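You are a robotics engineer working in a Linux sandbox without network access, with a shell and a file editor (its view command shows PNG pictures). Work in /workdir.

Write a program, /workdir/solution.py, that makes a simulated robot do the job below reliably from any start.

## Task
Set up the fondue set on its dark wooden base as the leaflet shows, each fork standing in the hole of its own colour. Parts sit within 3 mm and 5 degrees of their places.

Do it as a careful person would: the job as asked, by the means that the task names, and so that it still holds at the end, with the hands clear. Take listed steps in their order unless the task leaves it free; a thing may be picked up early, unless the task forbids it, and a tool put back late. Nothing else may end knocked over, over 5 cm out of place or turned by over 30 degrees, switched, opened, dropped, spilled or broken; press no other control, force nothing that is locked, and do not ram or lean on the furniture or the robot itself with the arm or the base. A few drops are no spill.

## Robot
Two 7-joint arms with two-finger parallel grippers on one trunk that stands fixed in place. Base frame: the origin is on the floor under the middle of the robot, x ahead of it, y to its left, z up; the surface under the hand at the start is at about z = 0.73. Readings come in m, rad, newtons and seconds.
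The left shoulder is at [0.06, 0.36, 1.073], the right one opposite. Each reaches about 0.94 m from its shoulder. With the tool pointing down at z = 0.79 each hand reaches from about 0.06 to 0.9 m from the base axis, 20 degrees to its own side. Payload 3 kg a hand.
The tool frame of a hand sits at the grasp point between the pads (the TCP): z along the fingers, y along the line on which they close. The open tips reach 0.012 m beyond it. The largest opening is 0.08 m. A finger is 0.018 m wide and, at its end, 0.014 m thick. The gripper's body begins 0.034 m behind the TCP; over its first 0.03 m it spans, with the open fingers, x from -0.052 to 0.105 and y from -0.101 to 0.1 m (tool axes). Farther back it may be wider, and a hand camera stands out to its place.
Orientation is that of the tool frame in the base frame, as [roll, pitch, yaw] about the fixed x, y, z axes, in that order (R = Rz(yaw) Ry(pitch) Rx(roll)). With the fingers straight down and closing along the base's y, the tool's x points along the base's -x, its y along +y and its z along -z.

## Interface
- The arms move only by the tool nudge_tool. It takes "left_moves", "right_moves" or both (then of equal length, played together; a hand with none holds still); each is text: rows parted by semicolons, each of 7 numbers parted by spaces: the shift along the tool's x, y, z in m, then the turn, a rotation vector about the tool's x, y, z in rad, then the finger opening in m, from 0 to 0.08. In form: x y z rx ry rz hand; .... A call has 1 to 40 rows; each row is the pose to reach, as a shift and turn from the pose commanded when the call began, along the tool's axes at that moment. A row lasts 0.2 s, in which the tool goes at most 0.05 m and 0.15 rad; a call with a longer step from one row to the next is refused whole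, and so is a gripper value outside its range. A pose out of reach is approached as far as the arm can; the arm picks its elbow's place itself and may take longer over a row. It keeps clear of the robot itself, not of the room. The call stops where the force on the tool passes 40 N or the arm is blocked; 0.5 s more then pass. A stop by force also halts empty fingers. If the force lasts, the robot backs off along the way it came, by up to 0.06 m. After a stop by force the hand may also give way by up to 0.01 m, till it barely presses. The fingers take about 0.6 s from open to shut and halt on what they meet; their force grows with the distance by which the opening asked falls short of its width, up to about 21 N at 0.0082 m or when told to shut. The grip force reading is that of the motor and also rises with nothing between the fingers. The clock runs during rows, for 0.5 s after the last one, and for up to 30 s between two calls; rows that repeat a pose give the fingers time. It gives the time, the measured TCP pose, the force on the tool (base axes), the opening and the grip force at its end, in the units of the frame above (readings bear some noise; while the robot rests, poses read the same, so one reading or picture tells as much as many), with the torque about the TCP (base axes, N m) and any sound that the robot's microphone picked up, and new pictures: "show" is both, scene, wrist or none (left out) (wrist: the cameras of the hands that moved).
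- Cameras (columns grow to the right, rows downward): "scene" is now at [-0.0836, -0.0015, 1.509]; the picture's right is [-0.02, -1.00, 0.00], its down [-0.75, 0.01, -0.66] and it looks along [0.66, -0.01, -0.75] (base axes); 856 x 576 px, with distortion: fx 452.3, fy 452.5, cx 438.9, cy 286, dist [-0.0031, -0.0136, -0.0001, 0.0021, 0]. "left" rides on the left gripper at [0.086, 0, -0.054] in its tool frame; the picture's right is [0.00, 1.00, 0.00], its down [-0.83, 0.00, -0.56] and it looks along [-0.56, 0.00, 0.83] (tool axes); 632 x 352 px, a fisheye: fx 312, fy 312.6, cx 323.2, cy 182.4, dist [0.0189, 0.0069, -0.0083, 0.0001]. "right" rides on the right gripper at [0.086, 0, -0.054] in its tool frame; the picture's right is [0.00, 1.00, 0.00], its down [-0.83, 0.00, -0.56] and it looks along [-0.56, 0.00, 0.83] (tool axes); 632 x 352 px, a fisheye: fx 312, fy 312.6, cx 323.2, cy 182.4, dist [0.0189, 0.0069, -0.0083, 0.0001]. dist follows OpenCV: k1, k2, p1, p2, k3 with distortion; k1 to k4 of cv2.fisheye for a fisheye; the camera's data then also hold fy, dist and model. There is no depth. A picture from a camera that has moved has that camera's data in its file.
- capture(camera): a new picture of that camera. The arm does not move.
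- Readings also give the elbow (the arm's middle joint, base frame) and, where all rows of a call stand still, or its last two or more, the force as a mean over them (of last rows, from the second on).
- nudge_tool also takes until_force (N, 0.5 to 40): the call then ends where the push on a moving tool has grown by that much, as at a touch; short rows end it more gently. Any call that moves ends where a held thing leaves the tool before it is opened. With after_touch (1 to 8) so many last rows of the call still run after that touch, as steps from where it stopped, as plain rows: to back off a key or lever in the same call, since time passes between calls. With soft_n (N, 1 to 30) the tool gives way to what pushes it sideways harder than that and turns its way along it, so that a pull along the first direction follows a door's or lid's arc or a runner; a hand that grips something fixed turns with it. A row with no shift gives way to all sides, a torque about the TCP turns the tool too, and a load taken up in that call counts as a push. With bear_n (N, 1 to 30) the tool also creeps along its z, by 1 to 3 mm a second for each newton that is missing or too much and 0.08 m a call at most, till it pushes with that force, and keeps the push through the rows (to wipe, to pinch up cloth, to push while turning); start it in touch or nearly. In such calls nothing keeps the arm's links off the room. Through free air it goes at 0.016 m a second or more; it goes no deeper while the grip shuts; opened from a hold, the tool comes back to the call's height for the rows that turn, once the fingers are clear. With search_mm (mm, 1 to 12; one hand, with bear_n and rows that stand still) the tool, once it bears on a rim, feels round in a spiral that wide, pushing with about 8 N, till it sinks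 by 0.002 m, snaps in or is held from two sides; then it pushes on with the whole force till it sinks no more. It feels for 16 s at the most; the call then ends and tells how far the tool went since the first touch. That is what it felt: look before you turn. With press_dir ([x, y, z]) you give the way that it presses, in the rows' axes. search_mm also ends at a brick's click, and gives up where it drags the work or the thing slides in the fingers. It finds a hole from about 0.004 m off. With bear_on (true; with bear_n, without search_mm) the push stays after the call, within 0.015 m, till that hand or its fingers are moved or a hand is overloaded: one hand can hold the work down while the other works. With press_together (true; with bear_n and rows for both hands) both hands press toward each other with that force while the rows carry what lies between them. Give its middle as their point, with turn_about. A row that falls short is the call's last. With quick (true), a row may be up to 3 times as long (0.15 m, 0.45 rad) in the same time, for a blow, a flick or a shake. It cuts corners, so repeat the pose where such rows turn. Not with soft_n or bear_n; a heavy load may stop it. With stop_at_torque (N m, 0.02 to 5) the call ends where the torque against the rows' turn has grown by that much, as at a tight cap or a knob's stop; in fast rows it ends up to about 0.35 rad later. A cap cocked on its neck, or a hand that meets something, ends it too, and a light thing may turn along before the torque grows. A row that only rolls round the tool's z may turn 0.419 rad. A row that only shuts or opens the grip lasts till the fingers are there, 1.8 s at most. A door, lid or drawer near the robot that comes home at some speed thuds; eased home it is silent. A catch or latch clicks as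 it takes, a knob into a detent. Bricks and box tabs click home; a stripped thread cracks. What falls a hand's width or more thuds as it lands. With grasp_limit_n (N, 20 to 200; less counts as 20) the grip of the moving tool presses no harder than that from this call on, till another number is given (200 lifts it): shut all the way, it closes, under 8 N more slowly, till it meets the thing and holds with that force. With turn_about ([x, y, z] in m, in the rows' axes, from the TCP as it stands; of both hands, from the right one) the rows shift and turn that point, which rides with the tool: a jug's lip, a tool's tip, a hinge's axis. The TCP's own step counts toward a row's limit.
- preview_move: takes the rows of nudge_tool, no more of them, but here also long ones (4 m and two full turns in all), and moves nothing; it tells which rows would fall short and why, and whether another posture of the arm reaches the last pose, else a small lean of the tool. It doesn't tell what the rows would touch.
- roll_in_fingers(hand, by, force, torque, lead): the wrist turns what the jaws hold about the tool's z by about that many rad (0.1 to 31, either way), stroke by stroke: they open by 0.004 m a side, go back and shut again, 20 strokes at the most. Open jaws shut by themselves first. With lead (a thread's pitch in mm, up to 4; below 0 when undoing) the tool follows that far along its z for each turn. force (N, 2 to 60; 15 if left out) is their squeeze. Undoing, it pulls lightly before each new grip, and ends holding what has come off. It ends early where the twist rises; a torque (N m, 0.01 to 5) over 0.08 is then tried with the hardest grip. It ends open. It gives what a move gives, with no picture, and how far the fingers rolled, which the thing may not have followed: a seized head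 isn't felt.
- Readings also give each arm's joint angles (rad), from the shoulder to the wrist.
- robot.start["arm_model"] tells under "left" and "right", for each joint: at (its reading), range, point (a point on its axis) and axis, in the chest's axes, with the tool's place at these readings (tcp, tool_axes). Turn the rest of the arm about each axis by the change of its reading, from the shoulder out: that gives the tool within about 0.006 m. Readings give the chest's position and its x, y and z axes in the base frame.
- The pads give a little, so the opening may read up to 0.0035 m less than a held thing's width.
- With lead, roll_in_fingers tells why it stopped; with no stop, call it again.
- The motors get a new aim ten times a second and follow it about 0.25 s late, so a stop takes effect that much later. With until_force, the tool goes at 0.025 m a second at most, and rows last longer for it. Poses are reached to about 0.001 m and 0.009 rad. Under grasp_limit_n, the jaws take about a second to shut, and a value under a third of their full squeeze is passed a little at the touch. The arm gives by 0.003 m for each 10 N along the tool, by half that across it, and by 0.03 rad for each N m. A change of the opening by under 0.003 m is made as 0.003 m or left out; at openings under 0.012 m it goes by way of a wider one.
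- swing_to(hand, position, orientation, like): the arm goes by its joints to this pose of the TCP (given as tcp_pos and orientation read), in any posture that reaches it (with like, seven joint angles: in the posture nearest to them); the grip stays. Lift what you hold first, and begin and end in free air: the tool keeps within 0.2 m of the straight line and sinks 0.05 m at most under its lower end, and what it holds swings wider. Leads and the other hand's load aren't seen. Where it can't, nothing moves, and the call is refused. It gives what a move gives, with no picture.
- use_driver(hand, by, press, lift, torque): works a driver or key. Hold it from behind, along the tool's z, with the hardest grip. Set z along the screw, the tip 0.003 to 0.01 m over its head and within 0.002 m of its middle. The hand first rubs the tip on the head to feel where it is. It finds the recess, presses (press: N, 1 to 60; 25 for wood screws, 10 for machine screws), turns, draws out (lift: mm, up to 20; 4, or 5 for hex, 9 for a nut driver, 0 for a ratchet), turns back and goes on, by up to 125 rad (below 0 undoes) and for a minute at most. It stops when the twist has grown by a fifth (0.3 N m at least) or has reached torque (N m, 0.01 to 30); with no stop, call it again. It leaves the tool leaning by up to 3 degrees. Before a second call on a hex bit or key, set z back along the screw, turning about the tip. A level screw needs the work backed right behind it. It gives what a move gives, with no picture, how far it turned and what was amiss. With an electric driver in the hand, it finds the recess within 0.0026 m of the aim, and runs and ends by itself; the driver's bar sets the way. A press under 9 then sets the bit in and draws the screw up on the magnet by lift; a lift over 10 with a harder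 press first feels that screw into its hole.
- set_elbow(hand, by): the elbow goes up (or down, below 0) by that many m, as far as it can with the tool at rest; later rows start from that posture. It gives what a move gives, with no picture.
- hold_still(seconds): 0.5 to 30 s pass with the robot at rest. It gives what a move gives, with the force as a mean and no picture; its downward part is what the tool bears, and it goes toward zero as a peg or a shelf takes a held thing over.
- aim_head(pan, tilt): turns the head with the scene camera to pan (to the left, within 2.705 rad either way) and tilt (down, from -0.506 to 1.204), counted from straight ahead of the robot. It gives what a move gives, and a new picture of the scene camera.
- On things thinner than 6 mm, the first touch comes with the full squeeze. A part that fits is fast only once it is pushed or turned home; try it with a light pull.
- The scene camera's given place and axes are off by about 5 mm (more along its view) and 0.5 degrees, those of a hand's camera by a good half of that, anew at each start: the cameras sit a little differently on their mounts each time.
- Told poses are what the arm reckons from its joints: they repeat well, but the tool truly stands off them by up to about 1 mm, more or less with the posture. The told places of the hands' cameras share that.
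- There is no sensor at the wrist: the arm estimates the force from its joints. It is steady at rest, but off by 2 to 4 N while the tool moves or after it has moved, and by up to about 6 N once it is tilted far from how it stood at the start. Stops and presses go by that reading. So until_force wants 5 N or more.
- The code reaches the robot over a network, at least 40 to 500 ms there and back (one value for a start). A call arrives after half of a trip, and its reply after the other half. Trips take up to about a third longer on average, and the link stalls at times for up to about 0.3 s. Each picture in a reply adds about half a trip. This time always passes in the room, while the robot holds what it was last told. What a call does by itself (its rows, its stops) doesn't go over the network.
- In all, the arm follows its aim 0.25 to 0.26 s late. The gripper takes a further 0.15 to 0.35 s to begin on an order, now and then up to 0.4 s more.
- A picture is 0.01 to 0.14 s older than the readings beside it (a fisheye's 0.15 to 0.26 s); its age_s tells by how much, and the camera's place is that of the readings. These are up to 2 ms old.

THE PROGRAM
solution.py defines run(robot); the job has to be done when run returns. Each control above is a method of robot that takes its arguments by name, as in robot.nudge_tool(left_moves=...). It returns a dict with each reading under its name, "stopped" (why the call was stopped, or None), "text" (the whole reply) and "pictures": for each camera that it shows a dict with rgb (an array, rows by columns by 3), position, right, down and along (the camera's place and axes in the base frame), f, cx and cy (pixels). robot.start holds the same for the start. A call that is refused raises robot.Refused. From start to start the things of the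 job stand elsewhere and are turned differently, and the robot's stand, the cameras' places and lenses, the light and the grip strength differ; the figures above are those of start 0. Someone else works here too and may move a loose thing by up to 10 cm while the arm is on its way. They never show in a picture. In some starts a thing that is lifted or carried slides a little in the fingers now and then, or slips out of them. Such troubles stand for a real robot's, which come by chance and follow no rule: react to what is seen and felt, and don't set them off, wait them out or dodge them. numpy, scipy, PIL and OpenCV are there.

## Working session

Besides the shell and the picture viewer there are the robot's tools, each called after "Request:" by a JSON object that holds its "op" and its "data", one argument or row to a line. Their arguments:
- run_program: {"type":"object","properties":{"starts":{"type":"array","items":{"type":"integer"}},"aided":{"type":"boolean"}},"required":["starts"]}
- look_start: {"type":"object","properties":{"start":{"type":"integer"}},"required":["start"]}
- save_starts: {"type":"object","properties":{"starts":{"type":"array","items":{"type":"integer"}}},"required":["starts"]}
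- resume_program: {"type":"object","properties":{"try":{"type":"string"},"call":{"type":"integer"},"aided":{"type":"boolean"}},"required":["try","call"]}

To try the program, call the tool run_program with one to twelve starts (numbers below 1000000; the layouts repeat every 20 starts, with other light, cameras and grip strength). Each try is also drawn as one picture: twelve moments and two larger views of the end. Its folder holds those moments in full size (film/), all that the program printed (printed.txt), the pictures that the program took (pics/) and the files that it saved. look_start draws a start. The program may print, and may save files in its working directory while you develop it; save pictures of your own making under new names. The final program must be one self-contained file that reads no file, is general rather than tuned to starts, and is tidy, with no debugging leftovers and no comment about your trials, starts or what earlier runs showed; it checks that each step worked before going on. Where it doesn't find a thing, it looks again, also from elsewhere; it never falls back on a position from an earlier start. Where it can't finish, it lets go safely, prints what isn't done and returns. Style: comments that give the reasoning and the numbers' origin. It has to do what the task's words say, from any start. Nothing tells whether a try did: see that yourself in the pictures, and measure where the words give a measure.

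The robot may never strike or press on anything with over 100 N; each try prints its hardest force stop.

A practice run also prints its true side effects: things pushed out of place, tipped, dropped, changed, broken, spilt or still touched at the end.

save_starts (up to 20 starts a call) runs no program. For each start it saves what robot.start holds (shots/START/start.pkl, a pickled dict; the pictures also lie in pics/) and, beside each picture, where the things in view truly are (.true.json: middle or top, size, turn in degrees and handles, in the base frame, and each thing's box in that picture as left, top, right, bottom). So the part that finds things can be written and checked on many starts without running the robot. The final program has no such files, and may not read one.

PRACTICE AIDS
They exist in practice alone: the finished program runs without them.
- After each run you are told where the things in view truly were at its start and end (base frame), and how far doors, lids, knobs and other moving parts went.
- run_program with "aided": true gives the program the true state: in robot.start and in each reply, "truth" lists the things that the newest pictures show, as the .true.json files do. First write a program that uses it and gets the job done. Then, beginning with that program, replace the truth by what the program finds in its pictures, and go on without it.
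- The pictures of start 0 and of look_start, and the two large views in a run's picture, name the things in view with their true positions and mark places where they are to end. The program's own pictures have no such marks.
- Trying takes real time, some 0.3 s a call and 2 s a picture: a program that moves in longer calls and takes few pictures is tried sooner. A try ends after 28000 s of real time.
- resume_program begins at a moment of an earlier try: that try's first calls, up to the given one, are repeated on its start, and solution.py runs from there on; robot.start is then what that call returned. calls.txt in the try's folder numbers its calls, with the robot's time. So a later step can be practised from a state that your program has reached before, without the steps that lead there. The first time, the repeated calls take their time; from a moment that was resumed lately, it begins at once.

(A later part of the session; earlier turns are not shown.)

```bash
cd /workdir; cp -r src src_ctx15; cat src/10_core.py
```

```text
import copy
import itertools
from contextlib import contextmanager, suppress
from functools import partial

import cv2
import numpy as np
from scipy.ndimage import maximum_filter1d, uniform_filter1d
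from scipy.optimize import linear_sum_assignment
from scipy.sparse import csr_matrix
from scipy.sparse.csgraph import dijkstra
from scipy.spatial import KDTree
from scipy.spatial.transform import Rotation

X, Y, Z = np.eye(3)


# ---------------------------------------------------------------------------------------------
# Poses
# ---------------------------------------------------------------------------------------------

def unit(v):
    v = np.asarray(v, float)
    return v / (np.linalg.norm(v, axis=-1, keepdims=True) + 1e-12)


def rot(vector):
    """Rotation matrix of a rotation vector."""
    return cv2.Rodrigues(np.asarray(vector, float))[0]


def rotvec(matrix):
    return Rotation.from_matrix(matrix).as_rotvec()


def wrap(angle, period=2 * np.pi):
    return (angle + period / 2) % period - period / 2


def heading(angle):
    return np.array([np.cos(angle), np.sin(angle), 0.0])


def swing(a, b):
    """The smallest rotation that takes direction a to direction b."""
    axis = np.cross(a, b)
    return rot(unit(axis) * np.arctan2(np.linalg.norm(axis), np.dot(a, b)))


class Pose:
    """A rigid placement: `a @ b` chains two, `a(points)` carries points into a's parent frame."""

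    def __init__(self, p=(0, 0, 0), R=None):
        self.p = np.array(p, float)
        self.R = np.eye(3) if R is None else np.array(R, float)

    def __matmul__(self, other):
        return Pose(self.p + self.R @ other.p, self.R @ other.R)

    def __call__(self, points):
        return np.asarray(points, float) @ self.R.T + self.p

    def inv(self):
        return Pose(-self.R.T @ self.p, self.R.T)

    def shifted(self, by):
        return Pose(self.p + by, self.R)

    def stepped(self, x):
        """Shifted by x[:3] and turned about its own origin by x[3:], both in its own axes."""
        return self @ Pose(x[:3], rot(x[3:6]))

    def toward(self, other, share):
        return Pose(self.p + share * (other.p - self.p),
                    self.R @ rot(share * rotvec(self.R.T @ other.R)))

    @property
    def axis(self):
        return self.R[:, 2]

    @property
    def tilt(self):
        return np.arccos(np.clip(self.R[2, 2], -1, 1))

    @property
    def yaw(self):
        level = swing(self.axis, Z) @ self.R
        return np.arctan2(level[1, 0], level[0, 0])


def upright(p, yaw=0.0):
    return Pose(p, rot(yaw * Z))


def spun(pose, angle):
    """Turned about its own axis."""
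    return pose @ Pose(R=rot(angle * Z))


def carried(points, p, R):
    """Points (n, 3) placed at each of many poses (p, R)."""
    turned = np.matmul(points.astype(np.float32), np.swapaxes(R, -1, -2).astype(np.float32))
    return turned + p[..., None, :].astype(np.float32)


def grid(*spans):
    """All points of a grid about zero; each span is (half of its length, step)."""
    ticks = [np.arange(-round(half / step), round(half / step) + 1) * step for half, step in spans]
    return np.stack(np.meshgrid(*ticks, indexing="ij"), -1)


def ring_points(radius, z, count, at=(0, 0)):
    angles = (np.arange(count) + 0.5) * 2 * np.pi / count
    return np.column_stack([at[0] + radius * np.cos(angles), at[1] + radius * np.sin(angles),
                            np.full(count, z)])


class Solid:
    """A body made of tubes about its z axis (inner radius, outer radius, bottom, top) and of
    boxes (low corner, high corner)."""

    def __init__(self, tubes=(), boxes=()):
        self.tubes = np.array(tubes, float).reshape(-1, 4)
        self.boxes = np.array(boxes, float).reshape(-1, 2, 3)

    def points(self, gap):
        """Points on its faces, at most `gap` apart."""
        def ticks(a, b):
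            return np.linspace(a, b, int(np.ceil((b - a) / gap)) + 1)

        found = []
        for inner, outer, z0, z1 in self.tubes:
            levels = [(r, z) for r in ticks(inner, outer) for z in (z0, z1)]
            levels += [(r, z) for r in (inner, outer) if r for z in ticks(z0, z1)[1:-1]]
            found += [ring_points(r, z, int(2 * np.pi * r / gap) + 1) for r, z in levels]
        for box, flat in itertools.product(self.boxes, range(3)):
            spans = [box[:, i] if i == flat else ticks(*box[:, i]) for i in range(3)]
            found.append(np.stack(np.meshgrid(*spans), -1).reshape(-1, 3))
        return np.concatenate(found)

    def hides(self, points, eye, skin=0.0005):
        """Whether the lines from `points` to `eye` pass deeper than `skin` through the body."""
        p = points[:, None]
        d = eye - p + 1e-12
        a, b = (self.boxes[:, 0] + skin - p) / d, (self.boxes[:, 1] - skin - p) / d
        in_box = np.maximum(np.minimum(a, b).max(-1), 0) < np.minimum(np.maximum(a, b).min(-1), 1)
        inner, outer, z0, z1 = self.tubes.T
        a, b = (z0 + skin - p[..., 2]) / d[..., 2], (z1 - skin - p[..., 2]) / d[..., 2]
        enter, leave = np.maximum(np.minimum(a, b), 0), np.minimum(np.maximum(a, b), 1)
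        closest = -np.sum(p[..., :2] * d[..., :2], -1) / np.sum(d[..., :2] ** 2, -1)
        first, last, least = (np.hypot(p[..., 0] + t * d[..., 0], p[..., 1] + t * d[..., 1])
                              for t in (enter, leave, np.clip(closest, enter, leave)))
        in_tube = (enter < leave) & (least < outer - skin) & (np.maximum(first, last) > inner + skin)
        return in_box.any(1) | in_tube.any(1)


# ---------------------------------------------------------------------------------------------
# Pictures, and fitting models to their edges
# ---------------------------------------------------------------------------------------------

class View:
    """A picture with its lens, its camera's pose (axes: right, down, along) and the placed
    solids that may stand in the line of sight."""

    def __init__(self, picture, cast=1):
        self.rgb = np.asarray(picture["rgb"], np.float32)
        self.smooth = cv2.GaussianBlur(self.rgb, (0, 0), 0.7) / np.float32(cast)
        self.focal = np.array([picture["f"], picture.get("fy", picture["f"])], float)
        self.centre = np.array([picture["cx"], picture["cy"]], float)
        self.dist = np.array(picture.get("dist", np.zeros(5)), float)
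        self.fisheye = picture.get("model") == "fisheye"
        axes = np.column_stack([picture["right"], picture["down"], picture["along"]])
        u, _, vt = np.linalg.svd(axes)
        self.pose = Pose(picture["position"], u @ vt)
        self.arm = None
        self.screens = []

    def behind(self, screens):
        view = copy.copy(self)
        view.screens = self.screens + screens
        return view

    def project(self, points):
        local = (np.asarray(points) - self.pose.p) @ self.pose.R
        x, y, z = local[..., 0], local[..., 1], local[..., 2]
        k = self.dist
        if self.fisheye:
            r = np.hypot(x, y) + 1e-12
            t = np.minimum(np.arctan2(r, z), 1.6)
            t2 = t * t
            s = t * (1 + t2 * (k[0] + t2 * (k[1] + t2 * (k[2] + t2 * k[3])))) / r
            u, v = x * s, y * s
        else:
            z = np.maximum(z, 1e-3)
            x, y = x / z, y / z
            r2 = np.minimum(x * x + y * y, 2.5)
            s = 1 + r2 * (k[0] + r2 * (k[1] + r2 * k[4]))
            u = x * s + 2 * k[2] * x * y + k[3] * (r2 + 2 * x * x)
            v = y * s + k[2] * (r2 + 2 * y * y) + 2 * k[3] * x * y
        return np.stack([u, v], -1) * self.focal + self.centre

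    def read(self, pixels):
        """The colours at these pixel positions, interpolated."""
        flat = np.asarray(pixels, np.float32).reshape(-1, 2)
        padded = np.zeros(((len(flat) // 1024 + 1) * 1024, 2), np.float32)
        padded[:len(flat)] = flat
        out = cv2.remap(self.smooth, padded.reshape(-1, 1024, 2), None, cv2.INTER_LINEAR,
                        borderMode=cv2.BORDER_REPLICATE)
        return out.reshape(-1, 3)[:len(flat)].reshape(np.shape(pixels)[:-1] + (3,))

    def frames(self, pixels):
        """Which pixels lie in the picture; a fisheye's corners are black from 1.1 f on."""
        size = np.array(self.rgb.shape[1::-1])
        inside = np.all((pixels > 3) & (pixels < size - 4), -1)
        if self.fisheye:
            inside &= np.linalg.norm(pixels - self.centre, axis=-1) < 1.1 * self.focal[0]
        return inside

    def sees(self, points):
        seen = self.frames(self.project(points))
        for pose, solid in self.screens:
            inverse = pose.inv()
            seen[seen] = ~solid.hides(inverse(points[seen]), inverse(self.pose.p))
        return seen

    def colours(self, points):
        """The colours of those points that are in sight."""
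        return self.read(self.project(points[self.sees(points)]))

    def balance(self, points, colour):
        """Takes out the cast of camera and light, by points of known colour, and gives it."""
        cast = (np.median(self.read(self.project(points)), 0) + 1) / colour
        cast /= cast.mean()
        self.smooth = self.smooth / np.float32(cast)
        return cast


def tint_of(colours):
    """How colours depart from grey, whatever their brightness; the 10 added keep grain out."""
    logs = np.log(colours + 10)
    return logs - logs.mean(-1, keepdims=True)


# An edge's contrast is the colour weighting that rises from its inner side to its outer side.
# One whose weights sum to zero is a hue: then any step counts, provided that the tint rises so.
ANY = np.zeros(3)
DARK_INSIDE = np.ones(3) / np.sqrt(3)
BRIGHT_INSIDE = -DARK_INSIDE


class Edges:
    """Sample points on a model's edges, each with its tangent, outward direction and contrast."""

    FIELDS = ("points", "tangents", "outward", "contrast")

    def __init__(self, points, tangents, outward, contrast=ANY):
        self.points = np.asarray(points, float)
        self.tangents, self.outward, self.contrast = (
            np.broadcast_to(a, self.points.shape) for a in (tangents, outward, contrast))

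    @staticmethod
    def join(pieces):
        return Edges(*(np.concatenate([getattr(piece, name) for piece in pieces])
                       for name in Edges.FIELDS))

    def only(self, keep):
        return Edges(*(getattr(self, name)[keep] for name in self.FIELDS))

    def placed(self, pose):
        return Edges(pose(self.points), self.tangents @ pose.R.T, self.outward @ pose.R.T,
                     self.contrast)


def circle(radius, z, contrast=ANY, count=48, at=(0, 0)):
    outward = ring_points(1, 0, count)
    return Edges(ring_points(radius, z, count, at), np.cross(Z, outward), outward, contrast)


def line(a, b, outward, contrast=ANY, count=12):
    a, b = np.array(a, float), np.array(b, float)
    return Edges(np.linspace(a, b, count), unit(b - a), outward, contrast)


def flanks(radius, z0, z1, eye, contrast=ANY, count=12):
    """The two outlines of a cylinder about the z axis, as seen from the point `eye`. Seen end on
    they get fewer points, about one for each pixel, lest one spot of the picture count many times."""
    bearing = np.arctan2(eye[1], eye[0])
    spread = np.arccos(min(radius / max(np.hypot(eye[0], eye[1]), 1e-6), 1.0))
    pieces = []
    for side in (heading(bearing + spread), heading(bearing - spread)):
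        a, b = radius * side + z0 * Z, radius * side + z1 * Z
        pixels = int(300 * np.linalg.norm(unit(a - eye) - unit(b - eye))) + 1
        pieces.append(line(a, b, side, contrast, min(count, pixels) * (spread > 0.3)))
    return Edges.join(pieces)


def rim(radius, z, wall, face, eye, contrast=ANY, crease=None, count=48):
    """Where a round wall (1: it faces outward, -1: inward) meets a flat face (1: up, -1: down).

    Where just one of the two is seen, the rim stands against the background with `contrast`;
    where both are, it is a crease, which counts only if its contrast (from face to wall) is given.
    """
    ring = circle(radius, z, count=count)
    sight = eye - ring.points
    wall_seen, face_seen = wall * np.sum(ring.outward * sight, 1) > 0, face * sight[:, 2] > 0
    both = (wall_seen & face_seen)[:, None]
    edges = Edges(ring.points, ring.tangents, wall * ring.outward + np.where(both, -face, face) * Z,
                  np.where(both, ANY if crease is None else crease, contrast))
    return edges.only((wall_seen != face_seen) | (both[:, 0] & (crease is not None)))


def fillet(radius, z, face, rounding, eye, contrast=ANY, count=48):
    """The outline of a rounded edge between an outer wall and a face (1: up, -1: down)."""
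    ring = circle(radius - rounding, z - face * rounding, count=count)
    sight = eye - ring.points
    out, up = np.sum(ring.outward * sight, 1), face * sight[:, 2]
    # The angle, from the wall's normal toward the face's, at which the line of sight grazes it.
    graze = np.arccos(np.minimum(rounding / np.hypot(out, up), 1))
    angle = wrap(np.arctan2(up, out) + np.where(out > up, graze, -graze))[:, None]
    normals = np.cos(angle) * ring.outward + np.sin(angle) * face * Z
    edges = Edges(ring.points + rounding * normals, unit(np.cross(normals, sight)), normals, contrast)
    return edges.only((angle[:, 0] > 0) & (angle[:, 0] < np.pi / 2))


def box_outline(low, high, eye, contrast=ANY, gap=0.004, rounding=0.0):
    """The edges of a box that stand against the background; they may be rounded."""
    low, high, axes = np.add(low, rounding), np.subtract(high, rounding), np.eye(3)
    pieces = []
    for i, j, k in ((0, 1, 2), (1, 2, 0), (2, 0, 1)):
        for sj, sk in itertools.product((-1, 1), repeat=2):
            corner = sj * axes[j] + sk * axes[k]
            middle = (low + high + corner * (high - low)) / 2
            if (sj * (eye - middle)[j] > 0) != (sk * (eye - middle)[k] > 0):
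                outward = unit(np.cross(axes[i], eye - middle))
                outward *= np.sign(outward @ corner)
                middle, half = middle + rounding * outward, (high - low)[i] / 2
                pieces.append(line(middle - half * axes[i], middle + half * axes[i], outward,
                                   contrast, int(2 * half / gap) + 1))
    return Edges.join(pieces)


def edges_in_sight(view, outline, pose):
    """The model's edges that the view can see at this pose (in the model's frame), their
    normals in the picture, and their share of all the edges that face the camera."""
    edges = outline(pose.inv()(view.pose.p))
    seen = view.sees(pose(edges.points))
    edges = edges.only(seen)
    placed = edges.placed(pose)
    pixels = view.project(placed.points)
    along = unit(view.project(placed.points + 1e-4 * placed.tangents) - pixels)
    normals = np.column_stack([along[:, 1], -along[:, 0]])
    out = view.project(placed.points + 1e-4 * placed.outward) - pixels
    normals *= np.where(np.sum(normals * out, 1) < 0, -1, 1)[:, None]
    return edges, normals, seen.sum() / max(len(seen), 1)


def edge_rise(inner, outer, contrast):
    """The step between the colours on an edge's two sides (..., 3), and the same as a share of
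    their brightness. That makes an edge in the shade count like one in the light; the 25 grey
    levels added keep the grain of dark areas from counting."""
    step = outer - inner
    size, weighted = np.sqrt(np.einsum("...c,...c", step, step)), np.abs(contrast.sum(-1)) > 1e-4
    if np.any(contrast.any(-1) & ~weighted):
        gain = np.einsum("...c,...c", tint_of(outer) - tint_of(inner), contrast)
        size *= np.where(contrast.any(-1), np.clip(gain / 0.05, 0, 1), 1)
    rise = np.where(weighted, np.einsum("...c,...c", step, contrast), size)
    return rise, rise / ((outer + inner) @ np.full(3, 1 / 6) + 25)


def score_edges(view, pixels, normals, contrast, gap):
    """From 0 to 1, how well sets of edge points (..., n, 2) lie within `gap` pixels of edges."""
    _, strength = edge_rise(view.read(pixels - gap * normals), view.read(pixels + gap * normals),
                            contrast)
    found = np.tanh(np.maximum(strength, 0) / 0.4) * view.frames(pixels)
    return found.sum(-1) / max(len(normals), 1)


def match_edges(view, pixels, normals, contrast, reach):
    """Looks for each edge point up to `reach` pixels along its normal. Gives the pixels found
    and a weight from 0 (nothing there) to 1 (a clear edge)."""
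    along = np.column_stack([-normals[:, 1], normals[:, 0]])
    steps = np.arange(-np.ceil(reach) - 1.5, np.ceil(reach) + 1.6, 0.5)
    probes = pixels[:, None] + steps[None, :, None] * normals[:, None]
    profile = np.mean([view.read(probes + s * along[:, None]) for s in (-1, 0, 1)], 0)
    rise, strength = edge_rise(profile[:, :-4], profile[:, 4:], contrast[:, None])
    steps, left, mid, right = steps[3:-3], rise[:, :-2], rise[:, 1:-1], rise[:, 2:]
    peaks = np.where((mid >= left) & (mid > right), np.maximum(strength[:, 1:-1], 0), 0)
    best = np.argmax(np.sqrt(peaks) * np.exp(-0.5 * (steps / reach) ** 2), 1)
    rows = np.arange(len(pixels))
    a, b, c = left[rows, best], mid[rows, best], right[rows, best]
    offset = steps[best] + 0.5 * np.clip(0.5 * (a - c) / (a - 2 * b + c - 1e-9), -0.5, 0.5)
    return pixels + offset[:, None] * normals, np.clip((peaks[rows, best] - 0.04) / 0.12, 0, 1)


class Fit:
    """A fitted pose, the share of its visible edges that were found in place (support), the
    share that was visible, and a merit that also counts against straying from the guess."""

    def __init__(self, pose, support, in_view, oddness):
        self.pose, self.support, self.in_view = pose, support, in_view
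        self.merit = support * min(in_view / 0.3, 1) - 0.004 * oddness


class Guess:
    """A pose and how far it may be off: three shifts and three turns (0 for what is known), in
    the axes and about the origin of `frame`, which is the pose itself if left out."""

    def __init__(self, pose, sigma, frame=None):
        self.frame = frame or pose
        self.relative = self.frame.inv() @ pose
        self.sigma = np.asarray(sigma, float)
        self.free = np.flatnonzero(self.sigma)

    def at(self, x):
        return self.frame.stepped(x) @ self.relative

    def oddness(self, x):
        return np.sum((x[..., self.free] / self.sigma[self.free]) ** 2, -1)


def refine(views, outline, guess, x=None, reaches=(4, 2.5, 2, 1.5)):
    """Moves a model from guess.at(x) until its edges lie on those of the pictures.

    outline(eye) gives the model's edges in its own frame for a camera at `eye` in that frame.
    """
    x = np.zeros(6) if x is None else x.copy()
    free, sigma = guess.free, guess.sigma[guess.free]
    for reach in reaches:
        pose, matches, weights, shares = guess.at(x), [], [], []
        for view in views:
            edges, normals, share = edges_in_sight(view, outline, pose)
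            found, weight = match_edges(view, view.project(pose(edges.points)), normals,
                                        edges.contrast, reach)
            matches.append((view, edges.points, found, normals))
            weights.append(weight)
            shares.append(share)

        def misses(x):
            pose = guess.at(x)
            return np.concatenate([np.sum((view.project(pose(points)) - found) * normals, 1)
                                   for view, points, found, normals in matches])

        weight, miss = np.concatenate(weights), misses(x)
        slopes = np.column_stack([(misses(x + 1e-5 * np.eye(6)[i]) - miss) / 1e-5 for i in free])
        step = np.zeros(len(free))
        for scale in (reach / 2, reach / 3, reach / 4, reach / 4):
            # Neighbouring points share their errors, so each counts as good to one pixel only.
            w = weight / (1 + ((miss + slopes @ step) / scale) ** 2) ** 2
            step = -np.linalg.solve(slopes.T @ (w[:, None] * slopes) + np.diag(sigma ** -2.0),
                                    slopes.T @ (w * miss) + x[free] / sigma ** 2)
        x[free] += step
    support = np.sum(weight * (np.abs(misses(x)) < 1.0)) / max(len(weight), 1)
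    return Fit(guess.at(x), support, max(shares), guess.oddness(x))


def rate(view, outline, pose):
    """The fit of a model at just this pose."""
    return refine([view], outline, Guess(pose, np.full(6, 1e-6)), reaches=(1.5,))


def search(views, outline, guess):
    """Like refine, for a guess that may be many pixels off: a population of poses drawn from
    it is bred toward the pictures' edges, and its best is refined beside the guess itself."""
    random, count, kept = np.random.default_rng(0), 500, 40
    best = np.zeros((1, 6))
    for round_, gap in enumerate((4, 4, 3, 3, 2, 2, 1.5, 1.5)):
        if round_:
            a, b, c = best[random.integers(len(best), size=(3, count))]
            x = a + random.random((count, 1)) * (b - c) * 0.7
            x += random.normal(size=x.shape) * guess.sigma * 0.15 * 0.7 ** round_
        else:
            x = random.normal(size=(3 * count, 6)) * guess.sigma
        x = np.concatenate([best, x])
        turns, scores = Rotation.from_rotvec(x[:, 3:]).as_matrix(), -0.003 * guess.oddness(x)
        for view in views:
            edges, normals, _ = edges_in_sight(view, outline, guess.at(best[0] * (round_ > 3)))
            some = slice(None, None, len(normals) // 100 + 1)
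            points = guess.frame(carried(guess.relative(edges.points[some]), x[:, :3], turns))
            scores += score_edges(view, view.project(points), normals[some], edges.contrast[some], gap)
        best = x[np.argsort(-scores)[:kept]]
    fits = [refine(views, outline, guess, x) for x in (None, best[0])]
    return max(fits, key=lambda fit: fit.merit)
```

```bash
cd /workdir; cat src/20_space.py
```

```text
# ---------------------------------------------------------------------------------------------
# The hands, and the room that they need
# ---------------------------------------------------------------------------------------------

def fingers(opening):
    """Pad, slanted shank and root of both fingers, in the tool frame."""
    half = opening / 2
    left = [((-0.009, half, -0.012), (0.009, half + 0.014, 0.012)),
            ((-0.010, half + 0.002, -0.021), (0.010, half + 0.021, -0.012)),
            ((-0.010, half + 0.008, -0.034), (0.010, half + 0.027, -0.021))]
    return Solid(boxes=left + [((a[0], -b[1], a[2]), (b[0], -a[1], b[2])) for a, b in left])


def pad_outline(opening):
    """Edges of the black pads and of their white shanks, as the hand camera sees them. The sizes
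    were fitted to pictures of many cameras, whose mounts' errors average out."""
    front, top, tip, seam, back = 0.00875, -0.00595, 0.009, 0.0092, 0.0141
    pieces = []
    for mirror in ((1, 1, 1), (1, -1, 1)):
        for a, b, outward, contrast, count in (
                ((front, seam, top + 0.002), (front, seam, tip - 0.002), Y, DARK_INSIDE, 14),
                ((0.007, seam - 0.001, top), (-0.007, seam - 0.001, top), Y, DARK_INSIDE, 10),
                ((front, 0.001, tip), (front, seam - 0.001, tip), Z, DARK_INSIDE, 8),
                ((front, seam + 0.001, tip), (front, back - 0.001, tip), Z, ANY, 3),
                ((front, 0.002, top), (front, seam - 0.001, top), -Z, ANY, 6),
                ((front, back, top + 0.004), (front, back, tip - 0.002), Y, ANY, 10)):
            a, b = (np.add(p, opening / 2 * Y) * mirror for p in (a, b))
            pieces.append(line(a, b, outward * mirror, contrast, count))
    return Edges.join(pieces)


# The hand in its tool frame, measured in side views: the body; then the box on its back, the
# camera, its strut, and the arm's last link.
PALM = ((-0.024, -0.103, -0.112), (0.024, 0.103, -0.034))
HAND = Solid([(0.046, 0.046, -0.20, -0.107)],
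             [PALM, ((-0.053, -0.018, -0.082), (-0.025, 0.018, -0.040)),
              ((0.078, -0.017, -0.082), (0.112, 0.017, -0.046)),
              ((0.024, -0.007, -0.098), (0.078, 0.007, -0.070))])
HAND_SKIN = HAND.points(0.014)
# The hand camera's nominal place on the tool: it looks 34.2 degrees back toward the fingers.
CAMERA_MOUNT = Pose((0.086, 0, -0.054), rot(-0.5971 * Y) @ rot(np.pi / 2 * Z))

# The clearance that is ample, (sideways, below). The wrist's is large because the arm picks its
# elbow's place itself, which moves the wrist by a few cm.
AMPLE_FINGERS, AMPLE_HAND, AMPLE_WRIST = (0.0075, 0.003), (0.02, 0.012), (0.04, 0.04)
AMPLE_UNDER_WAY = (0.015, 0.015)


class HeightMap:
    """How high the things on the table stand at each place. The hand always comes from above,
    so whatever is under a thing's top counts as solid. `clutter` is a second such map, of things
    whose heights are only guessed."""

    CELL = 0.0025
    ORIGIN = np.array([0.0, -1.0])
    SHAPE = (520, 800)

    def __init__(self, level, clutter=None):
        self.level, self.heights = level, np.full(self.SHAPE, level, np.float32)
        self.clutter = clutter or self
        self.grown = {}

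    @classmethod
    def places(cls, z):
        xy = np.moveaxis(np.indices(cls.SHAPE), 0, -1) * cls.CELL + cls.ORIGIN
        return np.dstack([xy, np.full(cls.SHAPE, z)])

    @classmethod
    def cells(cls, points):
        return tuple(np.clip(((points[..., i] - float(cls.ORIGIN[i])) / cls.CELL + 0.5)
                             .astype(np.int32), 0, cls.SHAPE[i] - 1) for i in range(2))

    def add(self, points):
        """Raises the map to these surface points, which lie closer together than its cells."""
        np.maximum.at(self.heights, self.cells(points), points[:, 2].astype(np.float32))
        self.grown = {}

    def within(self, margin):
        """The map of the greatest heights within `margin`."""
        radius = int(round(margin / self.CELL))
        if radius not in self.grown:
            disc = cv2.getStructuringElement(cv2.MORPH_ELLIPSE, (2 * radius + 1,) * 2)
            self.grown[radius] = cv2.dilate(self.heights, disc)
        return self.grown[radius]

    def gap(self, points, margin=0.0):
        """How far each set of points (..., n, 3) stands above everything within `margin`."""
        return np.min(points[..., 2] - self.within(margin)[self.cells(points)], -1)

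    def room(self, points, ample):
        """Clearance of each set of points as a share of `ample`: 1 at most, and below 0 where
        they are inside something."""
        cells, (sideways, below) = self.cells(points), ample
        gaps = {share: np.min(points[..., 2] - self.within(share * sideways)[cells], -1)
                for share in (0.33, 0.67, 1.0)}
        return np.max([np.minimum(share, gap / below) for share, gap in gaps.items()], 0)


# ---------------------------------------------------------------------------------------------
# The arms
# ---------------------------------------------------------------------------------------------

DOWN = np.diag([-1.0, 1.0, -1.0])
FULL_OPENING, PAD_WIDTH = 0.08, 0.018
# Lengths from the arm model: TCP to the wrist's level, the wrist's sideways step, shoulder to
# elbow, elbow to wrist, and the angle by which the forearm's axis misses the elbow.
WRIST_BACK, WRIST_STEP, UPPER_ARM, FOREARM, FOREARM_SKEW = 0.207, 0.088, 0.3266, 0.3928, 0.2116
LONGEST_REACH = 0.708           # 11 mm short of the stretched arm
# Wrist and forearm, as the head camera shows them, are covered by balls of 52 mm radius. Their
# centres: (along the wrist's hinge toward the other arm, back along the forearm).
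WRIST_BALLS = ((0, 0), (0.04, 0), (0.08, 0), (0.075, 0.06), (0.055, 0.12), (0.02, 0.18), (0, 0.24))
WRIST_DOME = 0.052 * np.concatenate([ring_points(np.sin(t), -np.cos(t), count)
                                     for t, count in ((0, 1), (0.5, 6), (1.0, 10), (1.5, 12))])


def tool_turn(yaw, lean=0.0):
    """Fingers down, camera behind them when seen along `yaw`; lean tips them away from it."""
    return rot(yaw * Z) @ rot(-lean * Y) @ DOWN


class Posture:
    """Where wrist and forearm stand for tool poses (p, R), with the elbow up."""

    def __init__(self, arm, p, R):
        z = R[..., 2]
        hub = p - WRIST_BACK * z
        outward = unit((hub - arm.shoulder) * [1, 1, 0])
        forearm = unit(outward - 0.5 * Z)
        for _ in range(4):
            step = unit(forearm - np.sum(forearm * z, -1, keepdims=True) * z)
            wrist = hub - WRIST_STEP * step
            reach = np.linalg.norm(wrist - arm.shoulder, axis=-1, keepdims=True)
            ahead = (wrist - arm.shoulder) / reach
            up = unit(Z - ahead[..., 2:] * ahead)
            cosine = (FOREARM ** 2 + reach ** 2 - UPPER_ARM ** 2) / (2 * FOREARM * reach)
            slope = np.arccos(np.clip(cosine, -1, 1)) + FOREARM_SKEW
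            forearm = np.cos(slope) * ahead - np.sin(slope) * up
        self.wrist, self.forearm, self.reach = wrist, forearm, reach[..., 0]
        slope -= FOREARM_SKEW
        self.elbow = wrist - FOREARM * (np.cos(slope) * ahead - np.sin(slope) * up)
        self.hinge = -arm.mirror * np.cross(z, step)
        bend = (np.arccos(np.clip(np.sum(forearm * z, -1), -1, 1))
                * np.sign(np.sum(step * outward, -1)))
        # The last joint reads 0 with the camera toward the wrist; the two arms are mirrored.
        roll = arm.mirror * np.arctan2(np.sum(step * R[..., 1], -1), -np.sum(step * R[..., 0], -1))
        middle, half_range = np.mean(arm.roll_range), np.ptp(arm.roll_range) / 2
        self.roll = middle + wrap(roll - middle)
        # 1 is comfortable and 0 the limit: of the arm's length, of folding it (0.26 m), of the
        # wrist coming straight (its two rolls then line up), and of the last joint's range.
        self.ease = np.minimum.reduce([
            (LONGEST_REACH - self.reach) / 0.03, (self.reach - 0.26) / 0.04,
            (bend - 0.25) / 0.2, (half_range - 0.25 - np.abs(self.roll - middle)) / 0.2,
            np.ones_like(self.reach)])

    def skin(self):
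        """Points on the underside of the wrist and of the forearm's last 0.24 m."""
        centres = [self.wrist + a * self.hinge - b * self.forearm for a, b in WRIST_BALLS]
        points = np.stack(centres, -2)[..., None, :] + WRIST_DOME
        return points.reshape(*self.reach.shape, len(centres) * len(WRIST_DOME), 3).astype(np.float32)


def straight(poses, stride):
    """Rows that lead from pose to pose in even steps of at most `stride` m, or 5 rad for each m
    of it."""
    efforts = np.cumsum([0] + [max(np.linalg.norm(b.p - a.p), 1e-9,
                                   np.linalg.norm(rotvec(a.R.T @ b.R)) / 5) / stride
                               for a, b in zip(poses, poses[1:])])
    marks = np.interp(np.linspace(0, efforts[-1], int(efforts[-1]) + 2)[1:-1], efforts,
                      np.arange(len(poses)))
    return [poses[int(mark)].toward(poses[int(mark) + 1], mark % 1) for mark in marks] + [poses[-1]]


class Trouble(Exception):
    """Something did not go as planned; the text says what."""


class Arm:
    """One arm with its hand camera. Every move is reckoned from the measured pose, so that the
    small steady gap between that and the commanded one drops out."""

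    def __init__(self, robot, side):
        self.robot, self.side = robot, side
        self.mirror = -1 if side == "left" else 1
        start = robot.start
        model = start["arm_model"][side]
        self.shoulder = np.add(start["chest position"], model["point"][0])
        self.roll_range = model["range"][6]
        self.take_readings(start)
        self.opening = FULL_OPENING
        self.mount_error, self.mount_support, self.cast = Pose(), 0.0, np.ones(3)

    def take_readings(self, reply):
        self.reply = reply
        angles = reply[self.side + "_orientation"]
        self.pose = Pose(reply[self.side + "_tcp_pos"],
                         Rotation.from_euler("xyz", angles).as_matrix())
        self.width = reply[self.side + "_gripper_width"]

    def run(self, poses, show=False, **options):
        """Plays these poses as rows. Tells whether a touch that was asked for ended them."""
        origin = self.pose
        while poses:
            steps = [origin.inv() @ pose for pose in poses[:40]]
            turns = [rotvec(step.R) for step in steps]
            # A rotation vector flips at half a turn, so a call ends well before that.
            count = next((i for i, t in enumerate(turns) if np.linalg.norm(t) > 2.6), len(turns))
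            rows = [" ".join(f"{v:.6f}" for v in (*step.p, *turn, self.opening))
                    for step, turn in zip(steps[:count], turns)]
            if show and count == len(poses):
                options["show"] = "wrist"
            try:
                reply = self.robot.nudge_tool(**{self.side + "_moves": ";".join(rows)}, **options)
            except self.robot.Refused as refusal:
                raise Trouble(f"a move was refused: {refusal}") from refusal
            self.take_readings(reply)
            stopped = reply["stopped"] or ""
            if "as much as was asked" in stopped or "it sank" in stopped:
                return True
            if stopped or "out of reach" in reply["text"]:
                raise Trouble(stopped or f"the {self.side} arm fell short")
            origin, poses = poses[count - 1], poses[count:]
        return False

    def glide(self, goal, stride=0.015, show=False, **options):
        """A straight move at `stride` m a row. The arm follows 0.25 s late and a picture is as
        much older again, so two rows that stand still come before one."""
        return self.run(straight([self.pose, goal], stride) + [goal] * (2 * show), show, **options)

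    def follow(self, route):
        """Plays a route and gives the view from its end."""
        self.run(route + route[-1:] * 2, show=True)
        return self.view()

    def set_opening(self, opening):
        if opening != self.opening:
            self.opening = opening
            self.run([self.pose] * 3)

    def raise_elbow(self):
        """The elbow can sink over many moves. From 2 cm on, that takes the wrist further from its
        reckoned place than the clearance allows for."""
        lack = Posture(self, self.pose.p, self.pose.R).elbow[2] - self.reply[self.side + "_elbow"][2]
        if lack > 0.02:
            with suppress(self.robot.Refused):
                self.take_readings(self.robot.set_elbow(hand=self.side, by=float(lack)))

    @property
    def twisted(self):
        """Passing over the shoulder can leave its two rolls half a turn from where they belong,
        and so against their limits."""
        return abs(self.reply[self.side + "_joint angles"][2]) > np.pi / 2

    def straighten(self, like):
        """Takes up the posture nearest to these joint angles, if the elbow has strayed."""
        reckoned = Posture(self, self.pose.p, self.pose.R).elbow
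        if self.twisted or np.linalg.norm(reckoned - self.reply[self.side + "_elbow"]) > 0.05:
            with suppress(self.robot.Refused):
                self.take_readings(self.robot.swing_to(
                    hand=self.side, position=list(self.reply[self.side + "_tcp_pos"]),
                    orientation=list(self.reply[self.side + "_orientation"]), like=like))

    def is_near(self, goal):
        off = self.pose.inv() @ goal
        return np.linalg.norm(off.p) < 0.02 and np.linalg.norm(rotvec(off.R)) < 0.2

    def holds(self, part):
        return self.opening == 0 and part.widths[0] < self.width < part.widths[1]

    def view(self):
        """The hand camera's picture, from the last reply if it came with one."""
        picture = self.reply.get("pictures", {}).get(self.side)
        if picture is None:
            picture = self.robot.capture(camera=self.side)["pictures"][self.side]
        view = View(picture, self.cast)
        self.pose = view.pose @ CAMERA_MOUNT.inv()
        view.pose, view.arm = view.pose @ self.mount_error, self
        view.screens = [(self.pose, fingers(self.width)), (self.pose, Solid(boxes=[PALM]))]
        return view

    def calibrate(self):
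        """Finds how the camera sits on its mount from where it sees the wide open fingers, whose
        place is known; the try in which most of their outline agreed is kept. Their white shanks
        tell its colour cast."""
        view, pads = self.view(), pad_outline(self.width)
        view.pose, view.screens = CAMERA_MOUNT, []
        shanks = [(0.01, side * (self.width / 2 + y), z) for side in (1, -1)
                  for y, z in np.linspace((0.011, -0.016), (0.019, -0.027), 6)]
        self.cast = self.cast * view.balance(shanks, np.ones(3))
        # The mount is off by some 3 mm and 0.25 degrees, and more along the line of sight.
        guess = Guess(Pose(), [0.003, 0.003, 0.004, 0.004, 0.004, 0.004], CAMERA_MOUNT)
        fit = search([view], lambda eye: pads, guess)
        if fit.support > self.mount_support:
            self.mount_error = CAMERA_MOUNT.inv() @ fit.pose.inv() @ CAMERA_MOUNT
            self.mount_support = fit.support

    def score(self, heights, p, R, *openings):
        """How well the arm can stand at many tool poses: the least of its ease and of the
        clearances of fingers (at these openings), hand and wrist, each 1 where ample."""
        score = Posture(self, p, R).ease
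        for skin, ample in (*((fingers(opening).points(0.007), AMPLE_FINGERS) for opening in openings),
                            (HAND_SKIN, AMPLE_HAND), (None, AMPLE_WRIST)):
            ok = score > 0
            points = Posture(self, p[ok], R[ok]).skin() if skin is None else carried(skin, p[ok], R[ok])
            score[ok] = np.minimum(score[ok], heights.room(points, ample))
        return score
```

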